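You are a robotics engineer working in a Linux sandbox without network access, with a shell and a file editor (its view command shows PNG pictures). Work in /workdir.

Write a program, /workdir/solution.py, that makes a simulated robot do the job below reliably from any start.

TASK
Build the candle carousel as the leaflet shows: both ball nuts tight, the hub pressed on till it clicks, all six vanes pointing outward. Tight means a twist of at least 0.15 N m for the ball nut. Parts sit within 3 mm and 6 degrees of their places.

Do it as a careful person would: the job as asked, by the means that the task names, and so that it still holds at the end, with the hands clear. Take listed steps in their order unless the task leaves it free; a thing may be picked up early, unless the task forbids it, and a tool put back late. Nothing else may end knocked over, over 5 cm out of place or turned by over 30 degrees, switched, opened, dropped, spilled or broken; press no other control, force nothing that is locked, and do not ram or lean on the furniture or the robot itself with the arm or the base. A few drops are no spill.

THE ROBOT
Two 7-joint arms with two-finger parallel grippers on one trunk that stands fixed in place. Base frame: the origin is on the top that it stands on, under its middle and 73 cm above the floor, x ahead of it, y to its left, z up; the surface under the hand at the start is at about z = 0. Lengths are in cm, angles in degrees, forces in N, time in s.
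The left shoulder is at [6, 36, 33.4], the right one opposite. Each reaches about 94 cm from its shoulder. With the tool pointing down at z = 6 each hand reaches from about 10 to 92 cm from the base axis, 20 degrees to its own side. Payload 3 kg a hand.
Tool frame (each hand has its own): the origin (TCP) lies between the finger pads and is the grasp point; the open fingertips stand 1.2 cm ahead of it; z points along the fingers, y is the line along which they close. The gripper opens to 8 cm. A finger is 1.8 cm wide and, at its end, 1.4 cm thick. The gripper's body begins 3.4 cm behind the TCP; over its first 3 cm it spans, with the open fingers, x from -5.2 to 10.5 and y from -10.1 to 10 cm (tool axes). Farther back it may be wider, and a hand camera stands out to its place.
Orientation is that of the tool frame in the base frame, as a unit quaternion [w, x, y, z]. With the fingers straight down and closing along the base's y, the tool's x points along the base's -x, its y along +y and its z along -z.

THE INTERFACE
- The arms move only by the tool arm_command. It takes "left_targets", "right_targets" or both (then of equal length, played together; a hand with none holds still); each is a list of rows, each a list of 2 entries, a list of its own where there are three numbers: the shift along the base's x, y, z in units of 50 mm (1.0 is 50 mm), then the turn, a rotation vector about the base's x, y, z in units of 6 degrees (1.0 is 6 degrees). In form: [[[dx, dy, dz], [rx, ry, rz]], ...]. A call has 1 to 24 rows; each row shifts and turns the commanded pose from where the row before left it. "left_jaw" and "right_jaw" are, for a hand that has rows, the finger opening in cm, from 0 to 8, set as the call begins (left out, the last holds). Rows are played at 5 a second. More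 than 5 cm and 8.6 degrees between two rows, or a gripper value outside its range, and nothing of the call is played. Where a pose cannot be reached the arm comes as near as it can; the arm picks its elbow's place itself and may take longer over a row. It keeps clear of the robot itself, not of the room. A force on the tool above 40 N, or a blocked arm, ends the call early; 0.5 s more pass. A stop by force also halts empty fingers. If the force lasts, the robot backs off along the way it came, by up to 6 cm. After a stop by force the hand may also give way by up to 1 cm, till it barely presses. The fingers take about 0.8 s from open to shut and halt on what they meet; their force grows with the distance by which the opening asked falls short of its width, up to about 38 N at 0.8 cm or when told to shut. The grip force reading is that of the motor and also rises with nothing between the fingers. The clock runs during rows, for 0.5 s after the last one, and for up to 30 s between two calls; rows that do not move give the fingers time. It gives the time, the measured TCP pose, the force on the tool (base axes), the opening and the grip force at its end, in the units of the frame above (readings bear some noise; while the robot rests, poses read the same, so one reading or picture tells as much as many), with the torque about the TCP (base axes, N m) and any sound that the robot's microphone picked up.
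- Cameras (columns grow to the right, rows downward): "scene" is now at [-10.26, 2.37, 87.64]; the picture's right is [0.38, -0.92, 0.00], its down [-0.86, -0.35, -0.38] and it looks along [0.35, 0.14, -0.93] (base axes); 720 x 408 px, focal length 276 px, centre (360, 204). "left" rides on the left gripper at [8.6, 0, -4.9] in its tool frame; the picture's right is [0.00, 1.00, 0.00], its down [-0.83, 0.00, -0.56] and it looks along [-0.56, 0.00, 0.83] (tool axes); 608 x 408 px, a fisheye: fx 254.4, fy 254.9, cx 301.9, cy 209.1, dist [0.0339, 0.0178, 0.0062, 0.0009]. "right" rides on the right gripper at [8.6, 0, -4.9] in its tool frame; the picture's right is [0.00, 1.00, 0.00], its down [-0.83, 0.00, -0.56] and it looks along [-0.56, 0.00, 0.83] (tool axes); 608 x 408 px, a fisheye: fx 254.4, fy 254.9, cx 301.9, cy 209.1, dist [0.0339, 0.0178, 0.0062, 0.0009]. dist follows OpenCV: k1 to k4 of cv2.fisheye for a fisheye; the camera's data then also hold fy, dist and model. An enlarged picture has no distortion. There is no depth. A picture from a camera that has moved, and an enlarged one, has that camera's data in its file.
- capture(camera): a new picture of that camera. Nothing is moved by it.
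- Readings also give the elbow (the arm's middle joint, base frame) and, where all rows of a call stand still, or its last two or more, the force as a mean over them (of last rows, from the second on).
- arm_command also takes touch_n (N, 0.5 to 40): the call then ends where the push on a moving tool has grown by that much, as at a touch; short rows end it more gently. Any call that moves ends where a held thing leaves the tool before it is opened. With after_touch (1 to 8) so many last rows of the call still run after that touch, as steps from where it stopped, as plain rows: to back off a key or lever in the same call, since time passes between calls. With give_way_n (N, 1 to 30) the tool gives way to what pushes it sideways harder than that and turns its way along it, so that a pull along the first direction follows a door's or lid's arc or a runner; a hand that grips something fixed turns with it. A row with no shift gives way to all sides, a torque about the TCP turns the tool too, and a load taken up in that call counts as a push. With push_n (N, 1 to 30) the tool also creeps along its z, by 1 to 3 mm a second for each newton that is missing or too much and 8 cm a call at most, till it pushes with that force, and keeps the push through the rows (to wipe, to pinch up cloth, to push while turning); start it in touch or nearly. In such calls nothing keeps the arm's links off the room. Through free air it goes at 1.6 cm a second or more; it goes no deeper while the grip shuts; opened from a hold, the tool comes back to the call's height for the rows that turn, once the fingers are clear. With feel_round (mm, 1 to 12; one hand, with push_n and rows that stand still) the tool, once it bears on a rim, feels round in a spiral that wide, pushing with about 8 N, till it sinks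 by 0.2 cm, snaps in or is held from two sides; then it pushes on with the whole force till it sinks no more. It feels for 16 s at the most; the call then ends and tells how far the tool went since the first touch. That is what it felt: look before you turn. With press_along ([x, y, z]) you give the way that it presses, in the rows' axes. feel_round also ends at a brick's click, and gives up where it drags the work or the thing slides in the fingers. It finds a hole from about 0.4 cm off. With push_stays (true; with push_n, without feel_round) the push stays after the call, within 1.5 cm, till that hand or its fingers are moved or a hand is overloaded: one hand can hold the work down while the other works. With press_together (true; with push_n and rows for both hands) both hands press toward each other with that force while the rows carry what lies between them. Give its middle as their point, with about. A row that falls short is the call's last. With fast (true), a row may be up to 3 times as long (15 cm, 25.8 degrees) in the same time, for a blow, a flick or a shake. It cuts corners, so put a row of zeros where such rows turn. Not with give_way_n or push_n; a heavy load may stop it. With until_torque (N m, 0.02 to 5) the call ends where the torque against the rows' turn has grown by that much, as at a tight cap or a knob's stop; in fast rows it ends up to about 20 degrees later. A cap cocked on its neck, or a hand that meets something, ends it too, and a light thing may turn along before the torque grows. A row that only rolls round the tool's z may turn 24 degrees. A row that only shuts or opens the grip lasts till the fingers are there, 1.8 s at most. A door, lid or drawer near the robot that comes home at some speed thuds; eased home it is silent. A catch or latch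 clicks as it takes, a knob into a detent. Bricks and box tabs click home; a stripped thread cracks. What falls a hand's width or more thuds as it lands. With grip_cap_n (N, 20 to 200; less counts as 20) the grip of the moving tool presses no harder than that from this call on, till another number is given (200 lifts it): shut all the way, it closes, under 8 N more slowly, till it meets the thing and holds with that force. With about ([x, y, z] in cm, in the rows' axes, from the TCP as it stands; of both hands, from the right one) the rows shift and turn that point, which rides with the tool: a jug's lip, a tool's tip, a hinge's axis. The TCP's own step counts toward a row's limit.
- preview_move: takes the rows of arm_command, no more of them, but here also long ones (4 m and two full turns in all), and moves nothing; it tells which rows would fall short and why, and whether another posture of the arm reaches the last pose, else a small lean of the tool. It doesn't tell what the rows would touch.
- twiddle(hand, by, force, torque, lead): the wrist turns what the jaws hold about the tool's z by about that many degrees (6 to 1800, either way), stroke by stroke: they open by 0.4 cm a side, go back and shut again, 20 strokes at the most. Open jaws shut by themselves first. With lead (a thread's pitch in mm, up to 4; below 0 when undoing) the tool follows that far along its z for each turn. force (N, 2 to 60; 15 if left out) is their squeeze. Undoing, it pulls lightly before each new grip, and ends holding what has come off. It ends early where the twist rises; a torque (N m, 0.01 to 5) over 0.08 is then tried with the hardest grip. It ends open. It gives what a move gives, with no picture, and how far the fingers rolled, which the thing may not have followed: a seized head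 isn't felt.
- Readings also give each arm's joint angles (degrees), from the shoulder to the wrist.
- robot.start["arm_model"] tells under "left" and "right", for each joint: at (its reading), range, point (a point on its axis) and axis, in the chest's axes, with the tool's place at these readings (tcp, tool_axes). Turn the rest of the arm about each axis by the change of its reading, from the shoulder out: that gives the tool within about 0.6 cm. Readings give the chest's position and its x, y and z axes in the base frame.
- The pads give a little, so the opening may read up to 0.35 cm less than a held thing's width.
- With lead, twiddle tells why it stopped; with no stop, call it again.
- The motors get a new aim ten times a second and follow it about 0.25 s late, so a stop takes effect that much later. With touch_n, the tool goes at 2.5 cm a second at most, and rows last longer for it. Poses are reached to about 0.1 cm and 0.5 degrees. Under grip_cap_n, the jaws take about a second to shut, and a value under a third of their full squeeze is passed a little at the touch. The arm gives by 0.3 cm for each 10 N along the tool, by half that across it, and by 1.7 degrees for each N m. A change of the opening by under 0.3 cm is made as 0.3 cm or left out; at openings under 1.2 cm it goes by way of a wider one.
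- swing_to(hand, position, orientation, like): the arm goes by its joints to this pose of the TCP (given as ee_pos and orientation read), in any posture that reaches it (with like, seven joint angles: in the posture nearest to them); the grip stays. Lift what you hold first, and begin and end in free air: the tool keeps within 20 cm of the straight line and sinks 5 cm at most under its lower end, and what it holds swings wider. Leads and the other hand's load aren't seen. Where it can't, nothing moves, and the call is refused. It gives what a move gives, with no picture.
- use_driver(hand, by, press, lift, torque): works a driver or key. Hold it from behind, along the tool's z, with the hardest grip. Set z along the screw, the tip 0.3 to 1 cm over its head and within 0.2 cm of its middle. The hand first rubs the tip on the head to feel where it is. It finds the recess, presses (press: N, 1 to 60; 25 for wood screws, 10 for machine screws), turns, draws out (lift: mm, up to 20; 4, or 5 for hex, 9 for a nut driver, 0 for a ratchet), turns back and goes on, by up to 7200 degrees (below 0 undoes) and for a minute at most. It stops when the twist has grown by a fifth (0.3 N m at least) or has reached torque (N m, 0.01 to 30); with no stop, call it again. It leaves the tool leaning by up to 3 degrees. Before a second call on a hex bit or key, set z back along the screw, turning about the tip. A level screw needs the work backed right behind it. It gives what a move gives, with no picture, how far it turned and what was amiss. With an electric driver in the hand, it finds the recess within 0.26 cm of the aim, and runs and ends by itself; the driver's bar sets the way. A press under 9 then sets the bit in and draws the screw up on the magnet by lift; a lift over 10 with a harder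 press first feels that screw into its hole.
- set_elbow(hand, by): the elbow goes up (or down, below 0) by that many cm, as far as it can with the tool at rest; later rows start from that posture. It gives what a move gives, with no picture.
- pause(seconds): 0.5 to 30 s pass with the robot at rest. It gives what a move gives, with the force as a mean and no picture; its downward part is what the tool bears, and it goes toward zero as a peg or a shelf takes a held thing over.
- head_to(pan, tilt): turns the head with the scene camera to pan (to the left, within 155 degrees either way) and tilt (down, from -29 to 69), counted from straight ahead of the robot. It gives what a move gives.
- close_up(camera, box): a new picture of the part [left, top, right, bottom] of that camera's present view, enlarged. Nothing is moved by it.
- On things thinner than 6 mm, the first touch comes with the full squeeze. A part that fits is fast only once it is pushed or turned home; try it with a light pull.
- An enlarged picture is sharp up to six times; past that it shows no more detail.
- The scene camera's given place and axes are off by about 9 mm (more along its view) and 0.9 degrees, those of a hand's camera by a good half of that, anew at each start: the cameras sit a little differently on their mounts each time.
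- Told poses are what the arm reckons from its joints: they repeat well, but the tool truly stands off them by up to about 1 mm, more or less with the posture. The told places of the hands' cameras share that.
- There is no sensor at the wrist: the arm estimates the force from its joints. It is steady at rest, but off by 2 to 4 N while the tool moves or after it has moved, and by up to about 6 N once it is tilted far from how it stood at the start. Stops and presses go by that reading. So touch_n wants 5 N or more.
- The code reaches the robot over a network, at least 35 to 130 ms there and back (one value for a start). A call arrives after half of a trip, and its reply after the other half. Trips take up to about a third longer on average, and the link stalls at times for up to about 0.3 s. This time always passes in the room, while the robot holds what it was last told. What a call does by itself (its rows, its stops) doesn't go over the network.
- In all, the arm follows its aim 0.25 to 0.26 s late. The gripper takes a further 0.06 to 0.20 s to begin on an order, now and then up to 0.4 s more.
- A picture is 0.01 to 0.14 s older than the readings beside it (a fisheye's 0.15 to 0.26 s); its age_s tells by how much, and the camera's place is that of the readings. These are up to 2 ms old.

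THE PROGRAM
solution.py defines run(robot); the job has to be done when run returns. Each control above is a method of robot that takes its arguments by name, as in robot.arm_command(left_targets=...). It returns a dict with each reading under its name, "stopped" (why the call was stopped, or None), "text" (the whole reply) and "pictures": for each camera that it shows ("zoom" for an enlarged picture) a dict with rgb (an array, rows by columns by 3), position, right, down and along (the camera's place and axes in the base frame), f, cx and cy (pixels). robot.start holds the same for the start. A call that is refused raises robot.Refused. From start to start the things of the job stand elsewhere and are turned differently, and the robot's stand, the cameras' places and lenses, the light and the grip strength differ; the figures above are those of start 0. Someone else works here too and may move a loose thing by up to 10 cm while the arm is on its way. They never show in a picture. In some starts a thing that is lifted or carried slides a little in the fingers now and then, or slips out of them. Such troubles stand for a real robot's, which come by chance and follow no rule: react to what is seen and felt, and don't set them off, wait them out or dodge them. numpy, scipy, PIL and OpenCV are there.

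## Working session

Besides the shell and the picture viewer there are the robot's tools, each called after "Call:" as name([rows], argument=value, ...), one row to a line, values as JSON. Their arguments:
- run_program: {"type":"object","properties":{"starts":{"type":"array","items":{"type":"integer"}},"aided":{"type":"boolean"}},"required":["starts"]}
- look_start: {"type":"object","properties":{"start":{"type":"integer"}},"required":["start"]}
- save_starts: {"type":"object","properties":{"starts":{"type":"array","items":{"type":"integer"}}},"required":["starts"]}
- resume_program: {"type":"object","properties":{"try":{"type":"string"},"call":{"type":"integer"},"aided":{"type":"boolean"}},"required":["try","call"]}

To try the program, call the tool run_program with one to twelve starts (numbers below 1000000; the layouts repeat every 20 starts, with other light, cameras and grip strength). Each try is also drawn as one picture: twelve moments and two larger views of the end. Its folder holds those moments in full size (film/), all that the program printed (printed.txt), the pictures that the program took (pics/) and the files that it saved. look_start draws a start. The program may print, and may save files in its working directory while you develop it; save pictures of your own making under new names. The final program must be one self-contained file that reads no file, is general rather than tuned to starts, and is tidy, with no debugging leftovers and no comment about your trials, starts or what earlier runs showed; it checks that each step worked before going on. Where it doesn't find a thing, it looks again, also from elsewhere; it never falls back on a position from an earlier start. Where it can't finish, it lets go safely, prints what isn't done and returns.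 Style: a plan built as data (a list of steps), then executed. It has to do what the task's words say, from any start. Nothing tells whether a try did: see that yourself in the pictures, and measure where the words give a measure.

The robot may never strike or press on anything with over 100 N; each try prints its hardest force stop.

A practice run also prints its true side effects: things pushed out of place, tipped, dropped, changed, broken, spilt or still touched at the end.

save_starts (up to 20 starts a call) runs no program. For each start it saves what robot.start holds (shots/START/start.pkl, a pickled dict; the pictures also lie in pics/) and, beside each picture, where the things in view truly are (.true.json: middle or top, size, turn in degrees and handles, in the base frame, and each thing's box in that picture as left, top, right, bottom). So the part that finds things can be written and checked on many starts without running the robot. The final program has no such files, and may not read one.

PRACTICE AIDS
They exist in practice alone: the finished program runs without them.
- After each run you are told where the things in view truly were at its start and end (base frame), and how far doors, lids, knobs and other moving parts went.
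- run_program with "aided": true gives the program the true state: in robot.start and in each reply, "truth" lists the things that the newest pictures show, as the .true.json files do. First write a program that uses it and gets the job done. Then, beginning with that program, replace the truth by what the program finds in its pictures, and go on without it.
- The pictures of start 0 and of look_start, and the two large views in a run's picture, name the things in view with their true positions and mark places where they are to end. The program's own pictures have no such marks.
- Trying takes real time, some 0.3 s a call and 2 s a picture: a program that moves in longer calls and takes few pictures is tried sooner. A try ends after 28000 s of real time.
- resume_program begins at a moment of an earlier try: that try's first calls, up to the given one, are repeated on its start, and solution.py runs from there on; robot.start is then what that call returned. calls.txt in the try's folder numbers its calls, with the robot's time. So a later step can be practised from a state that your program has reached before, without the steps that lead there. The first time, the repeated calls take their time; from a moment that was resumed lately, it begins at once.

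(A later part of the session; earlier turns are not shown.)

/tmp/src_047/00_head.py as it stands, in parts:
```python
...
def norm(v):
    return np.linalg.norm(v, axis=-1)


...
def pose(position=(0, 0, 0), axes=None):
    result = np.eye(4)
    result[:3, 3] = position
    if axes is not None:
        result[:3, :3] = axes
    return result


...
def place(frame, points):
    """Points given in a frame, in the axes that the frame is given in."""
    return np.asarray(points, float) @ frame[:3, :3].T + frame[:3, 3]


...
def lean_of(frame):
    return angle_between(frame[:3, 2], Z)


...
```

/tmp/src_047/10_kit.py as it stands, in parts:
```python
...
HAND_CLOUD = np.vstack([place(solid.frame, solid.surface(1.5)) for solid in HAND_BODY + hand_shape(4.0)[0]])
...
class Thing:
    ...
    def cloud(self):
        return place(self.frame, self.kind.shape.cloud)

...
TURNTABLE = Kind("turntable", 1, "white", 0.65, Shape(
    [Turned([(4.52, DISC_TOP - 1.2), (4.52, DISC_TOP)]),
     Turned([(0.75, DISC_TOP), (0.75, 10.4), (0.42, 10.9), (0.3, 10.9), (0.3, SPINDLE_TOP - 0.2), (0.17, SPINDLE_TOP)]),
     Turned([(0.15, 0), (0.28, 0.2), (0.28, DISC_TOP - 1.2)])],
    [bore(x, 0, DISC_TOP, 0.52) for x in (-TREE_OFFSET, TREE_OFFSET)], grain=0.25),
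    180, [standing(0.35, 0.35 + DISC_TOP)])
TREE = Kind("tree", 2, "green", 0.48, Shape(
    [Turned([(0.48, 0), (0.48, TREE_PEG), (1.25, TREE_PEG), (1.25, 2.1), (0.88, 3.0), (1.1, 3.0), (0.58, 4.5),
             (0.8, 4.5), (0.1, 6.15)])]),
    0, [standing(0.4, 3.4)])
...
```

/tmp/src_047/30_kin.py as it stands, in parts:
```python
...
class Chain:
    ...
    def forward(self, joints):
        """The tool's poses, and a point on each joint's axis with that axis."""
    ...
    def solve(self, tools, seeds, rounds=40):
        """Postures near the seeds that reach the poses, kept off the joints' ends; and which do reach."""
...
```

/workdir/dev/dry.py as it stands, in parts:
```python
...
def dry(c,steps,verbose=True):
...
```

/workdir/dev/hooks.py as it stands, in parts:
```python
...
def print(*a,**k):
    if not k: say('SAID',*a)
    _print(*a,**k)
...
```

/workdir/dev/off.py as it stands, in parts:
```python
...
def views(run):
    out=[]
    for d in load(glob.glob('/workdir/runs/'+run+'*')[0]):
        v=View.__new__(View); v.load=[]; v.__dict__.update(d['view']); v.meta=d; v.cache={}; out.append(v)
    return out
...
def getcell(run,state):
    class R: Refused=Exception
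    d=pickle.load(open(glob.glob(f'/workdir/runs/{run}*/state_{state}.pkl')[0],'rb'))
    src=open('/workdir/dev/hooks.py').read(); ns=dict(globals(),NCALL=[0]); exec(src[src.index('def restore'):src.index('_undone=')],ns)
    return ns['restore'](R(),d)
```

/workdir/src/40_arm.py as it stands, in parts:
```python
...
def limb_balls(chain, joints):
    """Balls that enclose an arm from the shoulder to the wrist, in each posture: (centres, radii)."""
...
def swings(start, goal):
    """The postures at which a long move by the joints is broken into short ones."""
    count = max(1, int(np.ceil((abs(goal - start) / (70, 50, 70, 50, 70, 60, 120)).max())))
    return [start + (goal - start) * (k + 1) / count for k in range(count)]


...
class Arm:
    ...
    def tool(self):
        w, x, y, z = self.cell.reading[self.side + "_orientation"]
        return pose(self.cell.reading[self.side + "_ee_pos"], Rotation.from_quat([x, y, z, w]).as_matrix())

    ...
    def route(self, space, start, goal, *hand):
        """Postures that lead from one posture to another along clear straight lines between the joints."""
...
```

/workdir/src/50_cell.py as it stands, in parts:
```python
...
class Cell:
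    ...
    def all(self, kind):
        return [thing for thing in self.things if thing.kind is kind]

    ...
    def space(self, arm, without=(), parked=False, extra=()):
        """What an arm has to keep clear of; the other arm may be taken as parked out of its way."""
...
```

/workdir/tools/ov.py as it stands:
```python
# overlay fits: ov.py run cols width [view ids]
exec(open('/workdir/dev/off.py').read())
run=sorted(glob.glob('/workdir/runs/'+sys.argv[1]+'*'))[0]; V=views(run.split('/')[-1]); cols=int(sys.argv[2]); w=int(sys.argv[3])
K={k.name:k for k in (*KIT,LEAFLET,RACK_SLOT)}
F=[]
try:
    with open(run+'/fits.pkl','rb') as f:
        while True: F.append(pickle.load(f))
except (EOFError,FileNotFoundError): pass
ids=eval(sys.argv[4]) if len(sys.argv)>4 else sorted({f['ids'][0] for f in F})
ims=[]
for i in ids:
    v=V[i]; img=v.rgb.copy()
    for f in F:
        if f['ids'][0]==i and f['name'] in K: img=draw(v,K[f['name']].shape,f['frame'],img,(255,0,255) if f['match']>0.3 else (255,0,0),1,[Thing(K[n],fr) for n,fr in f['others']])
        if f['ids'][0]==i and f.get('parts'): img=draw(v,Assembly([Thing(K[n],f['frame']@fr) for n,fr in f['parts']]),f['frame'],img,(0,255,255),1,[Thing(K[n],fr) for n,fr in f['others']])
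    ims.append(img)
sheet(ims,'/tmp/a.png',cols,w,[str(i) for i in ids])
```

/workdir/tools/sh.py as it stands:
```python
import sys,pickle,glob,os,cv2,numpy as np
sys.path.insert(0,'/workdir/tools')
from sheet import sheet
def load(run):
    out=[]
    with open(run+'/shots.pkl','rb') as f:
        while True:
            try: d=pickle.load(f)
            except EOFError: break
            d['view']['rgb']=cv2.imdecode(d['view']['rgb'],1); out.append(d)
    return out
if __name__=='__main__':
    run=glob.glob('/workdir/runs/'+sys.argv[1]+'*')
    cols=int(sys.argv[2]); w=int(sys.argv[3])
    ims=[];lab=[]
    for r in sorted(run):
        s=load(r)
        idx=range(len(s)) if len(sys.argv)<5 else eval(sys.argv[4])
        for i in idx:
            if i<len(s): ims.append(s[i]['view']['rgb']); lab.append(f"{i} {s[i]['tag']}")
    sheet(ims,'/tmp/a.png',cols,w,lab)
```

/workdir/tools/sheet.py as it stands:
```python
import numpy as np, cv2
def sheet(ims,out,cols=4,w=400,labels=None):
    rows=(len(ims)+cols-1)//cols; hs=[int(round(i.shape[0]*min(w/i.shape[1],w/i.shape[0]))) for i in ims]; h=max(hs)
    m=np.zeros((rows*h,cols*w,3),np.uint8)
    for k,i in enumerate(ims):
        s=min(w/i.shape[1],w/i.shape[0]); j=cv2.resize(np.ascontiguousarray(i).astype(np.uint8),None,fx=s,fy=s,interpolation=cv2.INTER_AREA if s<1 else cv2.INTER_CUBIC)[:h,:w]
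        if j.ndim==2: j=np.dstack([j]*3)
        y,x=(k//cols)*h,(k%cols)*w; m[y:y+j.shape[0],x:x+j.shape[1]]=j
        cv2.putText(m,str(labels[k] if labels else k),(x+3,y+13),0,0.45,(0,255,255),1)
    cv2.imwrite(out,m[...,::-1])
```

```bash
cd /workdir && grep -n "WAY tree\|TROUBLE\|fit tree" runs/050_start68/log.txt | cut -c1-200 | head -50; python3 tools/ov.py 050_start68 3 500 '[53,54,55,56,59,68]'
```

```text
219:WAY tree [ 39.12 -12.67   0.34] right tilt -55 yaws 15 19 cost 2.26 0.69 1.36 [ 28.  32.   2. 115.  11.  88.   8.] [ 48.  69.   5.  48.  23. 110.  31.] cpu 3.21
223:  fit tree [46] m 0.56 [ 38.98 -12.78   0.39] d [-0.14 -0.11  0.05] [-0.  0. -0.] lean 0.01
226:  fit tree [47, 46] m 0.64 [ 38.99 -12.78   0.54] d [ 0.01 -0.01  0.15] [ 0.  -0.1  0. ] lean 0.12
229:  fit tree [48] m 0.67 [ 39.04 -12.84   6.88] d [ 0.03 -0.07  0.01] [ 0.3 -0.2 -0. ] lean 0.25
230:  fit tree [48] m 0.44 [ 39.32 -12.74   7.27] d [0.31 0.03 0.4 ] [ 1.6 -7.1  0. ] lean 7.12
235:  fit tree [49] m 0.64 [39.74 17.88  5.72] d [ 0.   -0.01  0.01] [-0.1 -0.  -0. ] lean 0.25
236:  fit tree [49] m 0.65 [39.74 17.87  5.76] d [ 0.01 -0.01  0.05] [-0.1 -0.3 -0. ] lean 0.42
242:  fit tree [50] m 0.68 [37.24 18.3   4.21] d [-0.01  0.01  0.  ] [0.1 0.2 0. ] lean 0.52
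243:  fit tree [50] m 0.69 [37.24 18.31  4.21] d [-0.02  0.01  0.01] [0.1 0.3 0. ] lean 0.43
253:  fit tree [51] m 0.6 [37.3  18.22  2.65] d [ 0.01  0.01 -0.06] [0.  0.1 0. ] lean 0.19
254:  fit tree [51] m 0.6 [37.3  18.22  2.65] d [ 0.01  0.02 -0.86] [0.  0.2 0. ] lean 0.18
256:WAY tree [ 39.18 -18.29   0.35] right tilt -55 yaws 30 -175 cost 2.23 0.51 1.44 [ 30.  29.  -1. 119.  -1.  86.  -1.] [ 84.  32.  -9. 120. -85.  47. -36.] cpu 6.05
261:  fit tree [52] m 0.57 [ 39.02 -18.38   0.38] d [-0.16 -0.09  0.03] [0. 0. 0.] lean 0.02
264:  fit tree [53, 52] m 0.67 [ 39.01 -18.4    0.55] d [-0.01 -0.01  0.16] [ 0.1 -0.1  0. ] lean 0.15
268:  fit tree [54] m 0.65 [ 39.03 -18.54   6.88] d [ 0.04 -0.06  0.01] [ 0.4 -0.1  0. ] lean 0.55
269:  fit tree [54] m 0.44 [ 39.17 -18.35   7.7 ] d [0.19 0.12 0.84] [ 2.8 -4.5 -0. ] lean 5.41
273:  fit tree [55] m 0.32 [29.38 17.88  5.69] d [0.32 0.07 0.  ] [-0.2  0.1 -0. ] lean 0.62
274:  fit tree [55] m 0.31 [29.1  17.78  5.5 ] d [ 0.03 -0.03 -0.19] [-0.4  7.1  0. ] lean 7.0
280:  fit tree [56] m 0.24 [31.53 17.83  4.21] d [ 0.01 -0.03 -0.  ] [-0.3  0.3  0. ] lean 0.55
281:  fit tree [56] m 0.26 [31.42 17.81  4.17] d [-0.11 -0.05 -0.05] [-0.3  3.6  0. ] lean 3.71
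283:TROUBLE the tree does not sit in the fingers as it should
300:  fit tree [59] m 0.34 [29.86 19.55  5.71] d [-0. -0.  0.] [-0.1  0.1  0. ] lean 0.41
301:  fit tree [59] m 0.36 [29.69 19.49  5.79] d [-0.16 -0.05  0.08] [-0.4  4.   0. ] lean 4.23
307:  fit tree [60] m 0.23 [31.6  17.84  4.09] d [-0.   -0.03  0.  ] [-0.2  0.3  0. ] lean 0.76
308:  fit tree [60] m 0.28 [31.5  17.83  3.93] d [-0.1  -0.05 -0.16] [-0.2  3.6 -0. ] lean 3.87
310:TROUBLE the tree does not sit in the fingers as it should
327:  fit tree [63] m 0.31 [29.78 19.53  5.71] d [-0.01 -0.    0.  ] [-0.  0.  0.] lean 0.32
328:  fit tree [63] m 0.34 [29.62 19.48  5.87] d [-0.17 -0.05  0.16] [-0.2  3.8 -0. ] lean 4.0
334:  fit tree [64] m 0.24 [31.53 17.93  4.25] d [-0.   -0.03 -0.  ] [-0.2  0.4  0. ] lean 0.85
335:  fit tree [64] m 0.26 [31.42 17.91  4.16] d [-0.11 -0.05 -0.09] [-0.3  3.5  0. ] lean 3.92
337:TROUBLE the tree does not sit in the fingers as it should
354:  fit tree [67] m 0.31 [29.9  19.54  5.82] d [ 0.17 -0.04  0.  ] [ 0.   0.1 -0. ] lean 0.57
355:  fit tree [67] m 0.39 [29.79 19.55  5.59] d [ 0.07 -0.03 -0.23] [-0.   3.2  0. ] lean 3.67
361:  fit tree [68] m 0.3 [31.59 17.86  4.19] d [ 0.01 -0.02 -0.  ] [ 0.   0.4 -0. ] lean 0.59
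362:  fit tree [68] m 0.29 [31.55 17.87  3.75] d [-0.03 -0.01 -0.44] [-0.2  2.8 -0. ] lean 2.82
372:  fit tree [69] m 0.26 [31.31 17.89  2.69] d [-0.26 -0.01 -0.  ] [-0.1 -0.1  0. ] lean 0.48
373:  fit tree [69] m 0.35 [31.06 17.86  3.62] d [-0.51 -0.04  0.12] [ 0.4  5.6 -0. ] lean 5.87
375:TROUBLE the tree has not stayed in its seat
378:  fit tree [70] m 0.24 [31.31 17.88  2.71] d [-0.25 -0.02  0.02] [-0.3  0.1  0. ] lean 0.72
379:  fit tree [70] m 0.32 [31.11 17.82  3.46] d [-0.46 -0.08 -0.03] [-0.4  5.1 -0. ] lean 5.45
```

View /tmp/a.png

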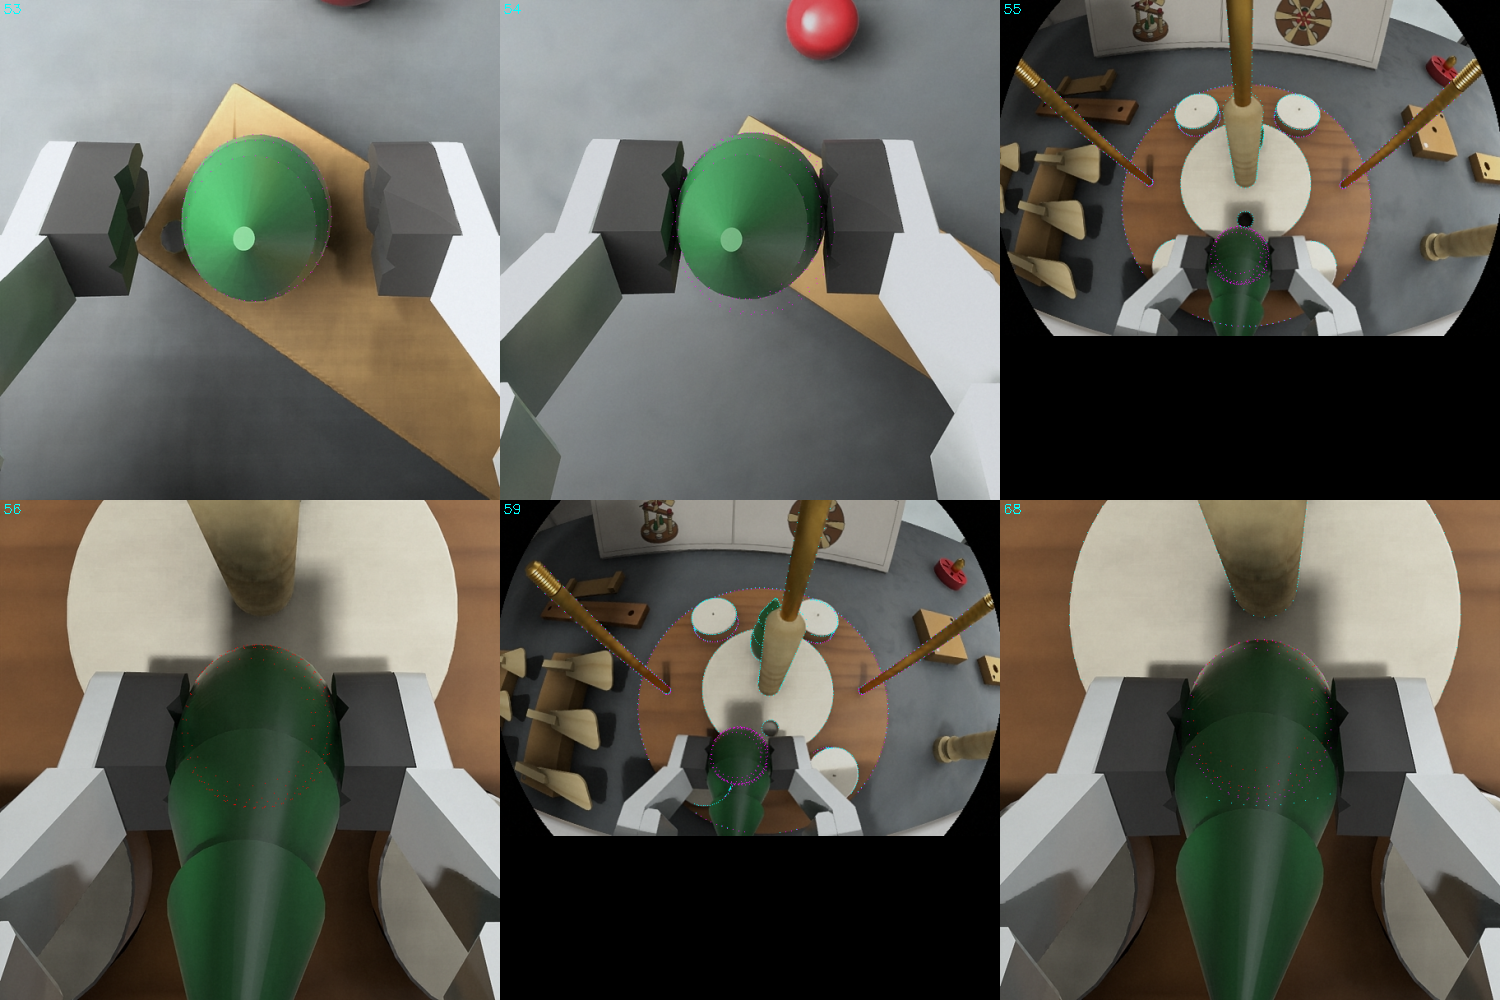

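```bash
cd /workdir && sed -n 256,284p runs/050_start68/log.txt | cut -c1-220; cat dev/off.py dev/dry.py; cat /tmp/p16.py
```

```text
WAY tree [ 39.18 -18.29   0.35] right tilt -55 yaws 30 -175 cost 2.23 0.51 1.44 [ 30.  29.  -1. 119.  -1.  86.  -1.] [ 84.  32.  -9. 120. -85.  47. -36.] cpu 6.05
  #241 arm_c r 2 {'right_jaw': 3.9} t 378.2 [37.49 18.34 11.69] F [1.1 0.  0.1] g 3.89   
  #242 swing r 0  t 379.9 [36.47 17.14 36.76] F [ 2.3  2.6 -1.9] g 3.89   
  #243 swing r 0  t 381.8 [39.53  6.86 19.46] F [2.2 1.7 0.1] g 3.89   
  #244 swing r 0  t 383.8 [ 39.4  -18.18   9.44] F [1.5 2.6 1. ] g 3.89   
  fit tree [52] m 0.57 [ 39.02 -18.38   0.38] d [-0.16 -0.09  0.03] [0. 0. 0.] lean 0.02
  #248 arm_c r 1  t 385.8 [ 39.21 -18.22   9.45] F [ 3.1  2.2 -1.4] g 3.89   
  #249 arm_c r 15 {'touch_n': 8} t 389.3 [ 39.22 -18.23   3.23] F [1.7 1.9 1.4] g 3.89   
  fit tree [53, 52] m 0.67 [ 39.01 -18.4    0.55] d [-0.01 -0.01  0.16] [ 0.1 -0.1  0. ] lean 0.15
  #251 arm_c r 3  t 390.7 [ 39.24 -18.32   3.24] F [ 0.4  1.4 -0.7] g 3.89   
  #252 arm_c r 2 {'right_jaw': 0.0} t 392.0 [ 39.24 -18.3    3.25] F [0.3 2.  0.6] g 2.38   
  #253 arm_c r 8  t 394.2 [ 39.2  -18.35   9.57] F [ 0.4  2.7 -1.4] g 2.38   
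  fit tree [54] m 0.65 [ 39.03 -18.54   6.88] d [ 0.04 -0.06  0.01] [ 0.4 -0.1  0. ] lean 0.55
  fit tree [54] m 0.44 [ 39.17 -18.35   7.7 ] d [0.19 0.12 0.84] [ 2.8 -4.5 -0. ] lean 5.41
  #255 swing r 0  t 402.1 [29.65 19.76 38.11] F [ 5.2  0.  -2.5] g 2.38   
  #256 swing r 0  t 403.8 [31.26 17.68  8.34] F [ 3.4 -1.3 -1.4] g 2.38   
  #259 arm_c r 5  t 406.5 [28.8  17.72  8.38] F [ 4.2 -1.4 -1.5] g 2.38   
  fit tree [55] m 0.32 [29.38 17.88  5.69] d [0.32 0.07 0.  ] [-0.2  0.1 -0. ] lean 0.62
  fit tree [55] m 0.31 [29.1  17.78  5.5 ] d [ 0.03 -0.03 -0.19] [-0.4  7.1  0. ] lean 7.0
  fit ? [55] m 0.8 [34.45 18.09  0.01] d [0.03 0.13 0.01] [-0.1  0.   0. ] lean 0.15
  fit foot [55] m 0.85 [34.42 18.07 -0.03] d [-0.03 -0.02 -0.04] [-0.   0.2  0.1] lean 0.23
  fit ? [55] m 0.9 [34.41 18.09  0.54] d [-0.02  0.02  0.02] [-0.1  0.2 -0.1] lean 0.47
  #261 arm_c r 3 {'touch_n': 10} t 409.1 [31.06 17.71  7.88] F [ 0.2 -0.9 -3.6] g 2.38   
  #262 arm_c r 4 {'touch_n': 10} t 410.4 [30.95 17.68  6.9 ] F [ 1.2  1.2 -2.7] g 2.38   
  fit tree [56] m 0.24 [31.53 17.83  4.21] d [ 0.01 -0.03 -0.  ] [-0.3  0.3  0. ] lean 0.55
  fit tree [56] m 0.26 [31.42 17.81  4.17] d [-0.11 -0.05 -0.05] [-0.3  3.6  0. ] lean 3.71
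SAID the tree does not sit in the fingers as it should; trying again
TROUBLE the tree does not sit in the fingers as it should
STATE r1 call 263 real 845
import sys,glob,json,pickle,time
sys.path.insert(0,'/workdir/tools')
from sh import load
from sheet import sheet
for f in sorted(glob.glob('/workdir/src/*.py')): exec(compile(open(f).read(),f,'exec'))
np.set_printoptions(precision=2,suppress=True,linewidth=170)
def views(run):
    out=[]
    for d in load(glob.glob('/workdir/runs/'+run+'*')[0]):
        v=View.__new__(View); v.load=[]; v.__dict__.update(d['view']); v.meta=d; v.cache={}; out.append(v)
    return out
def truth(n):
    f=glob.glob(f'/workdir/shots/{n%20}/**/*scene.true.json',recursive=True)[0]
    return json.load(open(f))
def draw(view,shape,frame,img=None,col=(0,255,0),k=1,others=()):
    if img is None: img=cv2.resize(view.rgb,None,fx=k,fy=k,interpolation=cv2.INTER_CUBIC)
    p,_=outline(view,shape,frame,others)
    for u,v in (view.project(place(frame,p))+0.5)*k-0.5:
        if 0<=int(round(v))<img.shape[0] and 0<=int(round(u))<img.shape[1]: img[int(round(v)),int(round(u))]=col
    return img
def cal11(n,tags=('wide',)):
    CAL=pickle.load(open('/tmp/cal11.pkl','rb')); V=[v for v in views(f'011_start{n}') if v.meta['tag'] in tags]
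    for v in V:
        v.camera=v.told@CAL[n,v.meta['side']][0]
        if v.dist is not None: v.grey=table_grey(v)
    return V
def flat_rgb(v,z,xs=(0,72),ys=(-58,64),g=0.2):
    P=np.stack(np.meshgrid(np.arange(xs[1],xs[0],-g),np.arange(ys[1],ys[0],-g),[z],indexing='ij'),-1)[:,:,0]
    return v.sample(v.rgb,v.project(P))*v.shows(P)[...,None]
def ray(v,px):
    d=(np.array(px,float)-v.centre)/v.focal; r=norm(d)
    if v.dist is not None:
        th=r
        for _ in range(20): th=r/np.polyval([*v.dist[::-1],1],th**2)
        loc=np.r_[d/r*np.sin(th),np.cos(th)]
    else: loc=unit(np.r_[d,1])
    return v.camera[:3,:3]@loc
def onz(v,px,z=0):
    d=ray(v,px); return v.eye+d*(z-v.eye[2])/d[2]
def tri(*obs):
    A=np.zeros((3,3));b=np.zeros(3)
    for v,px in obs:
        d=ray(v,px);M=np.eye(3)-np.outer(d,d);A+=M;b+=M@v.eye
    return np.linalg.solve(A,b)
def fits(run):
    F=[]
    try:
        with open(glob.glob('/workdir/runs/'+run+'*')[0]+'/fits.pkl','rb') as f:
            while True: F.append(pickle.load(f))
    except EOFError: return F
def dimfit(vs,shape,frame,free=(1,1,1,0,0,0,1,1,0),others=(),reaches=(10,8,6,4,3,2)):
    """pose + radial %, vertical %, y-extra %"""
    from scipy.optimize import least_squares
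    free=np.array(free,bool); x=np.zeros(9)
    def W(x,p): return place(pose(frame[:3,3]+x[:3],turn(x[3:6])@frame[:3,:3]),p*(1+np.array([x[6],x[6]+x[8],x[7]])/100))
    for reach in reaches:
        fd=[]
        for v in vs:
            p,t=outline(v,shape,pose(frame[:3,3]+x[:3],turn(x[3:6])@frame[:3,:3]),others)
            if len(p)>5: fd.append((v,p,*nearest_edges(v,W(x,p),t@frame[:3,:3].T,reach if v.dist is None else min(reach,3))))
        def res(z):
            y=x.copy(); y[free]=z
            return np.concatenate([np.sum((v.project(W(y,p))-px)*n,1)*np.sqrt(w) for v,p,px,n,w in fd])
        r=least_squares(res,x[free],loss='cauchy',f_scale=reach/5); x[free]=r.x
    return frame[:3,3]+x[:3],x[3:6],x[6:],np.median(abs(r.fun))
def getcell(run,state):
    class R: Refused=Exception
    d=pickle.load(open(glob.glob(f'/workdir/runs/{run}*/state_{state}.pkl')[0],'rb'))
    src=open('/workdir/dev/hooks.py').read(); ns=dict(globals(),NCALL=[0]); exec(src[src.index('def restore'):src.index('_undone=')],ns)
    return ns['restore'](R(),d)
exec(open('/workdir/dev/off.py').read())
def setarm(c,a,j):
    T=a.chain.forward(j)[0][0]; x,y,z,w=Rotation.from_matrix(T[:3,:3]).as_quat()
    c.reading.update({a.side+'_ee_pos':T[:3,3].tolist(),a.side+'_orientation':[w,x,y,z],a.side+'_joint angles':list(j)})
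def parked(a):
    T=pose(a.chain.shoulder*(X+Y)+(33,3*a.outward,54),tool_axes(0)); j=a.postures(T[None])[1]; return j[abs(j[:,4]).argmin()]
def dry(c,steps,verbose=True):
    p=Planner(c); out=[]
    for step in steps:
        t=time.process_time(); p.shunned=[]
        w=p.choose(step)
        if not w and step.kind is VANE:
            w=p.choose(SHUNT_VANE)
            if w:
                out.append('[shunt%d %s %.1f]'%(w.grasp.tilt,w.carrier.position[:2].round(),w.cost)); setarm(c,w.arm,w.put.joints); w.thing.frame=w.carrier.frame; c.things.remove(w.carrier); w=p.choose(step)
        if step.kind is NUT and (not w or w.put.cost>step.bearable):
            ft,seat=p.free_seats(step)[0]; f=ft.frame; ax=pose(place(f,-seat[:3,3])); o=[]; T=lambda a: ax@upright((0,0,0),a)@inverse(ax)@f
            for a in (0,-7,-14,-21,7,14,21):
                c.relocate(ft,T(a)); w=p.choose(step)
                if w: o.append((round(w.cost+bool(a)*(.2+abs(a)/200+2*c.is_crowded(ft)),1),a))
            out.append('[swivel %s]'%sorted(o)[:3]); c.relocate(ft,f)
            if o:
                a_,g_,s_=p.handhold(c.all(BEAM)[0],SET_BEAM.grasps,min(o)[1]); out.append('by %s %s %d %.1f'%(a_.side,g_.point,g_.tilt,s_.cost))
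                c.relocate(ft,T(min(o)[1])); w=p.choose(step)
        if (not w or w.put.cost>step.bearable) and step.kind is TREE:
            tt=c.all(TURNTABLE)[0]; f=tt.frame; o=[]
            for a in range(-150,181,30):
                c.relocate(tt,f@upright((0,0,0),a)); w=p.choose(step)
                if w: o.append((round(w.cost,1),a))
            out.append('[spin %s]'%sorted(o)[:2])
            c.relocate(tt,f); a_,g_,s_=p.handhold(tt,[SPINDLE_GRASP],min(o)[1]); out.append('by %s %.1f'%(a_.side,s_.cost))
            if o: c.relocate(tt,f@upright((0,0,0),min(o)[1])); w=p.choose(step)
        if not w: out.append('FAIL '+step.kind.name); continue
        if step.leaves: c.things.append(Thing(RACK_SLOT,w.thing.frame))
        o=c.other(w.arm); setarm(c,o,parked(o)); setarm(c,w.arm,w.put.joints)
        b=''
        if step.braces:
            setarm(c,w.arm,w.arm.chain.solve(w.put.tool[None],w.put.joints)[0][0])
            try:
                g,s=p.brace(step,w); b='/%s%d:%.1f'%('b' if g.width>1 else 'rod',g.tilt,s.cost)
                o.route(c.space(o),o.joints,s.joints,g.opening,[])
            except Failed: b+='/NOBRACE'
            setarm(c,w.arm,w.put.joints)
        car=w.carrier; w.thing.frame=car.frame@w.seat; w.thing.carrier=car; w.thing.seat=w.seat
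        out.append('%s:%s%d%s/%.1f%s%s'%(step.kind.name[:3],w.arm.side[0],w.grasp.tilt,'R' if w.grasp.yaws==(180,) and step.kind is VANE else '',w.cost,b,'(%ds)'%(time.process_time()-t) if time.process_time()-t>6 else ''))
    return ' '.join(out).replace('np.float64','')

def prebuild(c,steps):
    p=Planner(c)
    for step in steps:
        car,seat=p.free_seats(step)[0]; t=c.loose(step.kind)[0]; t.frame=car.frame@seat; t.carrier=car; t.seat=seat
exec(open('/workdir/dev/dry.py').read())
for r in sys.argv[1:]:
    c=getcell(r,5); t=time.process_time(); o=dry(c,PLAN[5:7]); print(r,o,'cpu %d'%(time.process_time()-t),flush=True)
```

```bash
cd /workdir && cat > /tmp/p19.py <<'E'
exec(open('/workdir/dev/dry.py').read())
c=getcell('050_start68','r1'); a=c.right
print(a.joints, a.tool[:3,3])
V=views('050_start68')
T54=V[54].meta['tool']
j0=a.chain.solve(T54[None],np.array([30.,29,-1,119,-1,86,-1]))[0][0]
T1=pose([31.26,17.68,8.34],a.tool[:3,:3]); j1=a.chain.solve(T1[None],a.joints)[0][0]
sp=c.space(a)
r=a.route(sp,j0,j1)
st=[j0]
for v in r: st+=swings(st[-1],v)
for s in st: print(s.round(),a.chain.forward(s)[0][0][:3,3])
tt=c.all(TURNTABLE)[0]; 
pts=np.vstack([t.cloud() for t in c.things if t is not a.held])
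tree=cKDTree(pts)
for p,q in zip(st,st[1:]):
    for s in np.linspace(0,1,21):
        T=a.chain.forward(p+(q-p)*s)[0][0]; cl=place(T@a.grip,TREE.shape.cloud); d,i=tree.query(cl)
        print(round(s,2),(T@a.grip)[:3,3],round(d.min(),2),pts[i[d.argmin()]],round(lean_of(T@a.grip)))
E
python3 /tmp/p19.py
```

```text
[ 82.3  34.1  -7.5 118.8 -85.5  47.6 -33.7] [30.95 17.68  6.9 ]
[ 30.  29.  -1. 120.  -1.  86.  -1.] [ 39.2  -18.35   9.57]
[ 85.   3.  -6. 118. -64.  61. -71.] [29.6  19.68 38.12]
[ 82.  32.  -8. 120. -85.  48. -35.] [31.26 17.68  8.34]
0.0 [ 38.77 -18.74   6.88] 6.42 [ 34.38 -19.48   1.83] 1
0.05 [ 39.59 -17.63   7.54] 7.58 [ 34.29 -19.06   1.83] 3
0.1 [ 40.38 -16.36   8.29] 8.92 [ 34.29 -19.06   1.83] 6
0.15 [ 41.11 -14.94   9.14] 10.32 [30.9  -9.57 10.3 ] 8
0.2 [ 41.76 -13.37  10.07] 10.31 [30.9  -9.57 10.5 ] 10
0.25 [ 42.32 -11.65  11.1 ] 10.5 [30.9  -9.57 10.5 ] 12
0.3 [42.76 -9.81 12.22] 10.9 [30.97 -9.15 10.5 ] 13
0.35 [43.07 -7.85 13.42] 11.56 [30.97 -9.15 10.5 ] 14
0.4 [43.22 -5.79 14.71] 12.48 [30.9  -8.74 10.5 ] 15
0.45 [43.2  -3.64 16.08] 13.14 [31.05 -0.83 10.51] 15
0.5 [43.01 -1.42 17.52] 13.46 [31.12 -0.42 10.51] 15
0.55 [42.62  0.84 19.05] 12.34 [35.29 10.2  14.51] 15
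0.6 [42.04  3.13 20.64] 11.21 [35.21 10.29 14.69] 15
0.65 [41.25  5.42 22.31] 10.62 [35.21 10.29 14.69] 14
0.7 [40.26  7.7  24.03] 10.78 [35.21 10.29 14.69] 13
0.75 [39.07  9.94 25.82] 11.52 [34.58 18.02 18.44] 11
0.8 [37.67 12.12 27.65] 11.17 [34.58 18.02 18.44] 10
0.85 [36.08 14.23 29.54] 11.72 [34.58 18.02 18.44] 8
0.9 [34.29 16.23 31.47] 13.11 [34.58 18.02 18.44] 5
0.95 [32.32 18.12 33.43] 15.06 [34.39 18.07 18.44] 3
1.0 [30.18 19.87 35.43] 17.47 [34.37 18.27 18.44] 0
0.0 [30.18 19.87 35.43] 17.47 [34.37 18.27 18.44] 0
0.05 [30.39 20.15 34.06] 16.12 [34.37 18.27 18.44] 0
0.1 [30.6  20.4  32.67] 14.75 [34.37 18.27 18.44] 1
0.15 [30.79 20.61 31.26] 13.38 [34.37 18.27 18.44] 1
0.2 [30.97 20.79 29.83] 12.01 [34.37 18.27 18.44] 1
0.25 [31.13 20.92 28.39] 10.63 [34.37 18.27 18.44] 1
0.3 [31.28 21.02 26.94] 9.26 [34.37 18.27 18.44] 2
0.35 [31.42 21.08 25.47] 7.9 [34.37 18.27 18.44] 2
0.4 [31.54 21.1  23.98] 6.58 [34.37 18.27 18.44] 2
0.45 [31.65 21.07 22.49] 5.31 [34.37 18.27 18.44] 2
0.5 [31.75 21.01 20.98] 4.18 [34.37 18.27 18.44] 2
0.55 [31.83 20.9  19.47] 3.18 [34.37 18.27 18.44] 2
0.6 [31.89 20.74 17.94] 2.27 [34.35 18.43 18.24] 2
0.65 [31.94 20.54 16.42] 1.98 [34.34 18.42 17.51] 2
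0.7 [31.97 20.3  14.88] 1.81 [34.33 18.42 16.05] 2
0.75 [31.99 20.01 13.34] 1.63 [34.32 18.41 14.59] 1
0.8 [31.99 19.68 11.8 ] 1.43 [34.31 18.4  13.14] 1
0.85 [31.98 19.29 10.26] 0.83 [33.79 18.46 10.94] 1
0.9 [31.95 18.87  8.72] 0.67 [33.79 18.46  9.73] 1
0.95 [31.9  18.39  7.18] 0.61 [33.71 18.07  8.77] 0
1.0 [31.83 17.86  5.65] 0.66 [33.7  18.06  6.83] 0
```

```bash
cd /workdir && for s in 60 62 66; do echo == $s; grep -n "REFUSED\|TROUBLE\|WAY tree\|preview" runs/050_start$s/log.txt | cut -c1-260 | head -34; done
```

```text
== 60
123:  REFUSED swing_to it found no way there; nothing moved [ 62.  15.   8. 131.  53.  11.  52.] [49.8, -1.3, 20.7, 144.7, 106.6, -7.7, 31.5]
222:WAY tree [ 39.07 -12.6    0.38] right tilt -55 yaws 15 -18 cost 2.05 0.64 1.31 [ 28.  32.   2. 115.  11.  88.   8.] [38. 44.  9. 98. 43. 75. 38.] cpu 3.79
257:WAY tree [ 39.13 -18.21   0.39] right tilt -55 yaws -30 177 cost 2.4 0.74 1.28 [  9.  23.   3. 132.  34.  74.  18.] [ 83.  30.  -7. 123. -80.  52. -33.] cpu 3.49
274:  REFUSED swing_to it found no way there; nothing moved [ 83.  30.  -7. 123. -80.  52. -33.] [74.1, 10.3, 4.9, 117.6, -66.4, 64.0, -59.9]
275:  REFUSED swing_to it found no way there; nothing moved [ 79.  20.  -1. 121. -73.  58. -46.] [74.1, 10.3, 4.9, 117.6, -66.4, 64.0, -59.9]
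276:  #260 preview right hand would fall short: row 1 (row 1: the arm would meet the other arm; short by 8.5 cm and 0.0 degrees; no clear posture reaches the last pose from here; it does with the tool turned by [8.0, -1.0, 12.0] degrees about the base axes)
278:TROUBLE the right arm can't get there
289:  REFUSED swing_to it found no way there; nothing moved [ 83.  30.  -7. 124. -80.  52. -32.] [73.8, 10.4, 5.5, 117.6, -66.7, 64.5, -59.3]
290:  REFUSED swing_to it found no way there; nothing moved [ 78.  20.  -1. 121. -73.  58. -46.] [73.8, 10.4, 5.5, 117.6, -66.7, 64.5, -59.3]
291:  #272 preview right hand would fall short: row 1 (row 1: the arm would meet the other arm; short by 8.5 cm and 0.0 degrees; no clear posture reaches the last pose from here; it does with the tool turned by [8.0, -1.0, 12.0] degrees about the base axes)
293:TROUBLE the right arm can't get there
304:  REFUSED swing_to it found no way there; nothing moved [ 83.  30.  -7. 124. -80.  52. -32.] [72.3, 10.5, 7.0, 117.4, -66.7, 64.7, -59.5]
305:  REFUSED swing_to it found no way there; nothing moved [ 78.  20.  -0. 120. -73.  58. -46.] [72.3, 10.5, 7.0, 117.4, -66.7, 64.7, -59.5]
306:  #284 preview right hand would fall short: row 1 (row 1: the arm would meet the other arm; short by 8.5 cm and 0.0 degrees; no clear posture reaches the last pose from here; it does with the tool turned by [8.0, -1.0, 12.0] degrees about the base axes)
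308:TROUBLE the right arm can't get there
932:  REFUSED swing_to it found no way there; nothing moved [  1.  -7.   4. 153. -82.  18.  62.] [-35.0, 16.7, 5.1, 152.9, -146.6, -21.3, 27.8]
933:  REFUSED swing_to it found no way there; nothing moved [ -17.    5.    4.  153. -114.   -2.   45.] [-35.0, 16.7, 5.1, 152.9, -146.6, -21.3, 27.8]
974:  REFUSED swing_to it found no way there; nothing moved [ 17. -19. -34. 161. 138. -27. 109.] [30.7, 15.8, -47.7, 159.8, 149.4, -6.1, 105.1]
977:  REFUSED swing_to it found no way there; nothing moved [ 25. -17. -23. 155.  89.   2.  64.] [15.9, -19.1, -33.1, 160.5, 138.4, -26.6, 107.9]
979:  REFUSED swing_to it found no way there; nothing moved [ 25. -17. -23. 155.  89.   2.  64.] [20.6, -18.1, -27.9, 157.8, 114.2, -12.2, 85.8]
982:  REFUSED swing_to it found no way there; nothing moved [ 33. -14. -11. 150.  41.  32.  20.] [23.4, -16.4, -20.6, 155.1, 89.5, 2.6, 64.6]
== 62
216:WAY tree [ 38.91 -28.41   0.39] right tilt -55 yaws -105 2 cost 2.93 1.58 0.75 [-18.   6.  10. 162.  88.  53.  15.] [ 43.  38.   4. 106.  33.  82.  26.] cpu 2.35
254:WAY tree [ 38.91 -22.73   0.32] right tilt -55 yaws -90 3 cost 2.82 1.17 1.38 [-40.  11.  41. 157.  78.  49.  18.] [ 44.  40.   5. 104.  34.  82.  27.] cpu 1.78
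264:WAY tree [ 38.91 -22.73   0.32] right tilt -55 yaws -90 -12 cost 2.92 1.17 1.49 [-40.  11.  41. 157.  78.  49.  18.] [ 38.  33.   6. 117.  43.  73.  27.] cpu 1.9
265:WAY tree [ 38.91 -22.73   0.32] right tilt -55 yaws -90 3 cost 2.21 1.17 0.77 [-40.  11.  41. 157.  78.  49.  18.] [ 43.  39.   4. 106.  33.  82.  25.] cpu 2.01
284:WAY tree [ 38.91 -22.73   0.32] right tilt -55 yaws -90 3 cost 2.19 1.17 0.75 [-40.  11.  41. 157.  78.  49.  18.] [ 43.  38.   4. 106.  33.  82.  26.] cpu 1.92
933:  REFUSED swing_to it found no way there; nothing moved [ 25.   6. -23. 145. -98.   4.  36.] [13.8, 20.5, -35.4, 144.5, -147.4, -22.0, 39.8]
936:TROUBLE the left arm strays from its way
981:  REFUSED swing_to it found no way there; nothing moved [ 42. -10. -30. 154. -81.  21. -81.] [12.6, 14.8, -38.3, 154.1, -147.3, -16.9, 33.9]
982:  REFUSED swing_to it found no way there; nothing moved [  27.    2.  -34.  154. -114.    2.  -24.] [12.6, 14.8, -38.3, 154.1, -147.3, -16.9, 33.9]
== 66
211:WAY tree [ 38.92 -12.65   0.33] right tilt -55 yaws 0 -31 cost 2.28 0.8 1.37 [ 23.  30.   2. 119.  20.  84.  14.] [ 35.  42.  12. 102.  51.  65.  42.] cpu 3.16
246:WAY tree [ 38.96 -18.29   0.28] right tilt -55 yaws 60 179 cost 2.59 0.78 1.6 [ 40.  27.  -2. 124. -18.  82. -11.] [ 84.  33.  -9. 118. -78.  50. -37.] cpu 4.19
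261:  REFUSED swing_to it found no way there; nothing moved [ 84.  33.  -9. 118. -78.  50. -37.] [81.0, 13.5, -3.6, 116.3, -66.6, 59.7, -60.5]
262:  REFUSED swing_to it found no way there; nothing moved [ 82.  23.  -6. 117. -72.  55. -49.] [81.0, 13.5, -3.6, 116.3, -66.6, 59.7, -60.5]
263:  #248 preview right hand would fall short: row 1 (row 1: the arm would meet the other arm; short by 9.3 cm and 0.0 degrees; no clear posture reaches the last pose from here; it does with the tool turned by [8.0, 0.0, 12.0] degrees about the base axes)
265:TROUBLE the right arm can't get there
275:  REFUSED swing_to it found no way there; nothing moved [ 91.  17. -14. 120. -68.  56. -53.] [58.3, -3.1, 3.8, 119.4, 0.4, 74.0, 2.1]
277:  REFUSED swing_to it found no way there; nothing moved [ 91.  17. -14. 120. -68.  56. -53.] [70.0, 7.0, -0.3, 120.0, -34.4, 64.8, -25.2]
279:  REFUSED swing_to it found no way there; nothing moved [ 91.  17. -14. 120. -68.  56. -53.] [77.4, 12.1, -3.7, 120.3, -52.2, 60.7, -38.8]
280:  #261 preview right hand would fall short: row 1 (row 1: the arm would meet the other arm; short by 2.4 cm and 16.0 degrees; no clear posture reaches the last pose from here; it does with the tool turned by [9.0, 0.0, 12.0] degrees about the base axes)
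282:TROUBLE the right arm can't get there
292:  REFUSED swing_to it found no way there; nothing moved [ 91.  17. -14. 120. -68.  56. -53.] [60.4, -3.2, 1.5, 119.5, 0.5, 73.7, 1.9]
294:  REFUSED swing_to it found no way there; nothing moved [ 91.  17. -14. 120. -68.  56. -53.] [73.8, 7.0, -4.1, 119.9, -34.0, 64.8, -25.7]
296:  REFUSED swing_to it found no way there; nothing moved [ 91.  17. -14. 120. -68.  56. -53.] [79.6, 12.1, -5.8, 120.2, -51.9, 60.7, -38.9]
298:  REFUSED swing_to it found no way there; nothing moved [ 91.  17. -14. 120. -68.  56. -53.] [80.7, 14.5, -4.8, 120.3, -61.3, 59.1, -45.5]
299:  #275 preview right hand would fall short: row 1 (row 1: the arm would meet the other arm; short by 2.4 cm and 15.0 degrees; no clear posture reaches the last pose from here; it does with the tool turned by [9.0, 0.0, 12.0] degrees about the base axes)
301:TROUBLE the right arm can't get there
311:  REFUSED swing_to it found no way there; nothing moved [ 91.  17. -14. 120. -68.  56. -53.] [57.2, -3.3, 4.5, 119.7, 0.8, 73.6, 1.6]
313:  REFUSED swing_to it found no way there; nothing moved [ 91.  17. -14. 120. -68.  56. -53.] [71.7, 7.0, -2.0, 120.1, -34.2, 64.8, -25.4]
315:  REFUSED swing_to it found no way there; nothing moved [ 91.  17. -14. 120. -68.  56. -53.] [78.6, 12.1, -4.9, 120.2, -51.9, 60.6, -38.8]
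317:  REFUSED swing_to it found no way there; nothing moved [ 91.  17. -14. 120. -68.  56. -53.] [79.8, 14.4, -3.9, 120.4, -61.4, 58.9, -45.3]
318:  #289 preview right hand would fall short: row 1 (row 1: the arm would meet the other arm; short by 2.3 cm and 15.0 degrees; no clear posture reaches the last pose from here; it does with the tool turned by [9.0, 0.0, 12.0] degrees about the base axes)
320:TROUBLE the right arm can't get there
330:  REFUSED swing_to it found no way there; nothing moved [ 91.  17. -14. 120. -68.  56. -53.] [57.9, -3.3, 3.9, 119.8, 0.6, 73.6, 1.7]
332:  REFUSED swing_to it found no way there; nothing moved [ 91.  17. -14. 120. -68.  56. -53.] [71.5, 6.8, -1.9, 120.3, -34.2, 64.6, -25.6]
334:  REFUSED swing_to it found no way there; nothing moved [ 91.  17. -14. 120. -68.  56. -53.] [78.3, 11.9, -4.8, 120.4, -51.6, 60.4, -39.2]
336:  REFUSED swing_to it found no way there; nothing moved [ 91.  17. -14. 120. -68.  56. -53.] [79.5, 14.5, -3.7, 120.2, -60.8, 59.2, -45.9]
337:  #303 preview right hand would fall short: row 1 (row 1: the arm would meet the other arm; short by 2.3 cm and 15.0 degrees; no clear posture reaches the last pose from here; it does with the tool turned by [9.0, 0.0, 12.0] degrees about the base axes)
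339:TROUBLE the right arm can't get there
349:  REFUSED swing_to it found no way there; nothing moved [ 91.  17. -14. 120. -68.  56. -53.] [57.8, -3.4, 4.0, 119.9, 0.6, 73.5, 1.6]
351:  REFUSED swing_to it found no way there; nothing moved [ 91.  17. -14. 120. -68.  56. -53.] [70.6, 6.8, -0.9, 120.3, -34.1, 64.7, -25.5]
353:  REFUSED swing_to it found no way there; nothing moved [ 91.  17. -14. 120. -68.  56. -53.] [77.8, 12.0, -4.2, 120.3, -51.3, 60.6, -39.3]
355:  REFUSED swing_to it found no way there; nothing moved [ 91.  17. -14. 120. -68.  56. -53.] [79.0, 14.4, -3.2, 120.3, -60.9, 59.0, -46.1]
356:  #317 preview right hand would fall short: row 1 (row 1: the arm would meet the other arm; short by 2.3 cm and 14.0 degrees; no clear posture reaches the last pose from here; it does with the tool turned by [8.0, 0.0, 12.0] degrees about the base axes)
```

```bash
cd /workdir && cat > /tmp/p20.py <<'E'
exec(open('/workdir/dev/dry.py').read())
def rep(run,st,J,tag):
    c=getcell(run,st); a=c.right; o=c.left
    J=np.array(J,float)
    cen,rad=limb_balls(a.chain,J[None]); cen=cen[0]
    T=a.chain.forward(J)[0][0]
    ax=norm((cen-o.chain.shoulder)[:,:2])-rad
    oc,orad=limb_balls(o.chain,o.joints); d=norm(cen[:,None]-oc[0])-rad[:,None]-orad
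    hc=place(T,HAND_CLOUD); dh=norm(hc[:,None]-oc[0])-orad
    oh=place(o.tool,HAND_CLOUD); doh=norm(oh[:,None]-cen)-rad
    print(tag,'tool',T[:3,3],'axis gap',ax.min().round(1),ax.argmin(),cen[ax.argmin()],'limb',d.min().round(1),np.unravel_index(d.argmin(),d.shape),'hand-limb',dh.min().round(1),'ohand-limb',doh.min().round(1),doh.min(0).argmin(),'hand-hand',cKDTree(oh).query(hc)[0].min().round(1),o.tool[:3,3],o.joints)
rep('050_start60','r1',[83,30,-7,123,-80,52,-33],'60 ref')
rep('050_start60','r1',[79,20,-1,121,-73,58,-46],'60 ref2')
rep('050_start60','r1',[74.1,10.3,4.9,117.6,-66.4,64,-59.9],'60 ok')
rep('050_start66','r1',[84,33,-9,118,-78,50,-37],'66 ref')
rep('050_start66','r1',[82,23,-6,117,-72,55,-49],'66 ref')
rep('050_start66','r1',[81,13.5,-3.6,116.3,-66.6,59.7,-60.5],'66 ok')
rep('050_start66','r1',[91,17,-14,120,-68,56,-53],'66 ref')
rep('050_start66','r1',[80.7,14.5,-4.8,120.3,-61.3,59.1,-45.5],'66 ok')
rep('050_start68','r1',[82.3,34.1,-7.5,118.8,-85.5,47.6,-33.7],'68 ok')
rep('050_start68','r1',[85,3,-6,118,-64,61,-71],'68 ok')
E
python3 /tmp/p20.py; grep -h "REFUSED\|preview" runs/04[5-7]_*/log.txt | grep -c "other arm"; grep -l "other arm" runs/04[4-7]_*/log.txt
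```

```text
60 ref tool [30.39 14.84  8.66] axis gap 15.8 12 [ 9.96 15.54 22.53] limb 15.8 (np.int64(12), np.int64(0)) hand-limb 23.3 ohand-limb 32.0 6 hand-hand 37.8 [38.96 39.   53.99] [ -4.3 -38.5  -0.6 123.7  -0.3  95.   -4.7]
60 ref2 tool [30.1  17.97 19.  ] axis gap 12.7 12 [ 9.7  18.74 32.9 ] limb 7.9 (np.int64(12), np.int64(0)) hand-limb 15.8 ohand-limb 28.2 11 hand-hand 27.9 [38.96 39.   53.99] [ -4.3 -38.5  -0.6 123.7  -0.3  95.   -4.7]
60 ok tool [30.53 19.2  30.67] axis gap 11.5 12 [10.18 20.04 44.64] limb 5.9 (np.int64(12), np.int64(0)) hand-limb 10.7 ohand-limb 23.1 11 hand-hand 17.3 [38.96 39.   53.99] [ -4.3 -38.5  -0.6 123.7  -0.3  95.   -4.7]
66 ref tool [31.4  17.49  8.54] axis gap 13.8 12 [11.15 17.9  22.68] limb 14.6 (np.int64(12), np.int64(0)) hand-limb 22.7 ohand-limb 30.9 6 hand-hand 36.3 [38.97 38.96 53.98] [ -4.4 -38.6  -0.4 123.8  -0.4  94.8  -4.8]
66 ref tool [31.73 19.93 18.78] axis gap 11.5 12 [11.43 20.34 32.84] limb 7.6 (np.int64(12), np.int64(0)) hand-limb 16.3 ohand-limb 26.7 11 hand-hand 26.4 [38.97 38.96 53.98] [ -4.4 -38.6  -0.4 123.8  -0.4  94.8  -4.8]
66 ok tool [31.23 20.48 28.54] axis gap 11.1 12 [11.01 20.7  42.73] limb 5.5 (np.int64(12), np.int64(0)) hand-limb 11.2 ohand-limb 22.6 11 hand-hand 18.2 [38.97 38.96 53.98] [ -4.4 -38.6  -0.4 123.8  -0.4  94.8  -4.8]
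66 ref tool [30.49 18.96 23.16] axis gap 12.1 12 [10.09 19.41 37.08] limb 6.3 (np.int64(12), np.int64(0)) hand-limb 13.5 ohand-limb 25.9 11 hand-hand 23.8 [38.97 38.96 53.98] [ -4.4 -38.6  -0.4 123.8  -0.4  94.8  -4.8]
66 ok tool [31.3  16.82 23.71] axis gap 12.6 12 [12.49 19.59 39.47] limb 7.2 (np.int64(12), np.int64(0)) hand-limb 14.3 ohand-limb 24.5 11 hand-hand 23.2 [38.97 38.96 53.98] [ -4.4 -38.6  -0.4 123.8  -0.4  94.8  -4.8]
68 ok tool [30.96 17.77  7.  ] axis gap 15.4 12 [10.72 16.21 21.08] limb 16.6 (np.int64(12), np.int64(0)) hand-limb 23.6 ohand-limb 30.7 6 hand-hand 37.6 [39.02 38.99 53.97] [ -4.8 -38.5  -0.2 123.8  -0.2  94.8  -5.1]
68 ok tool [29.47 19.71 37.61] axis gap 13.2 12 [ 9.3  18.13 51.79] limb 9.5 (np.int64(12), np.int64(0)) hand-limb 9.1 ohand-limb 21.5 13 hand-hand 12.6 [39.02 38.99 53.97] [ -4.8 -38.5  -0.2 123.8  -0.2  94.8  -5.1]
0
```

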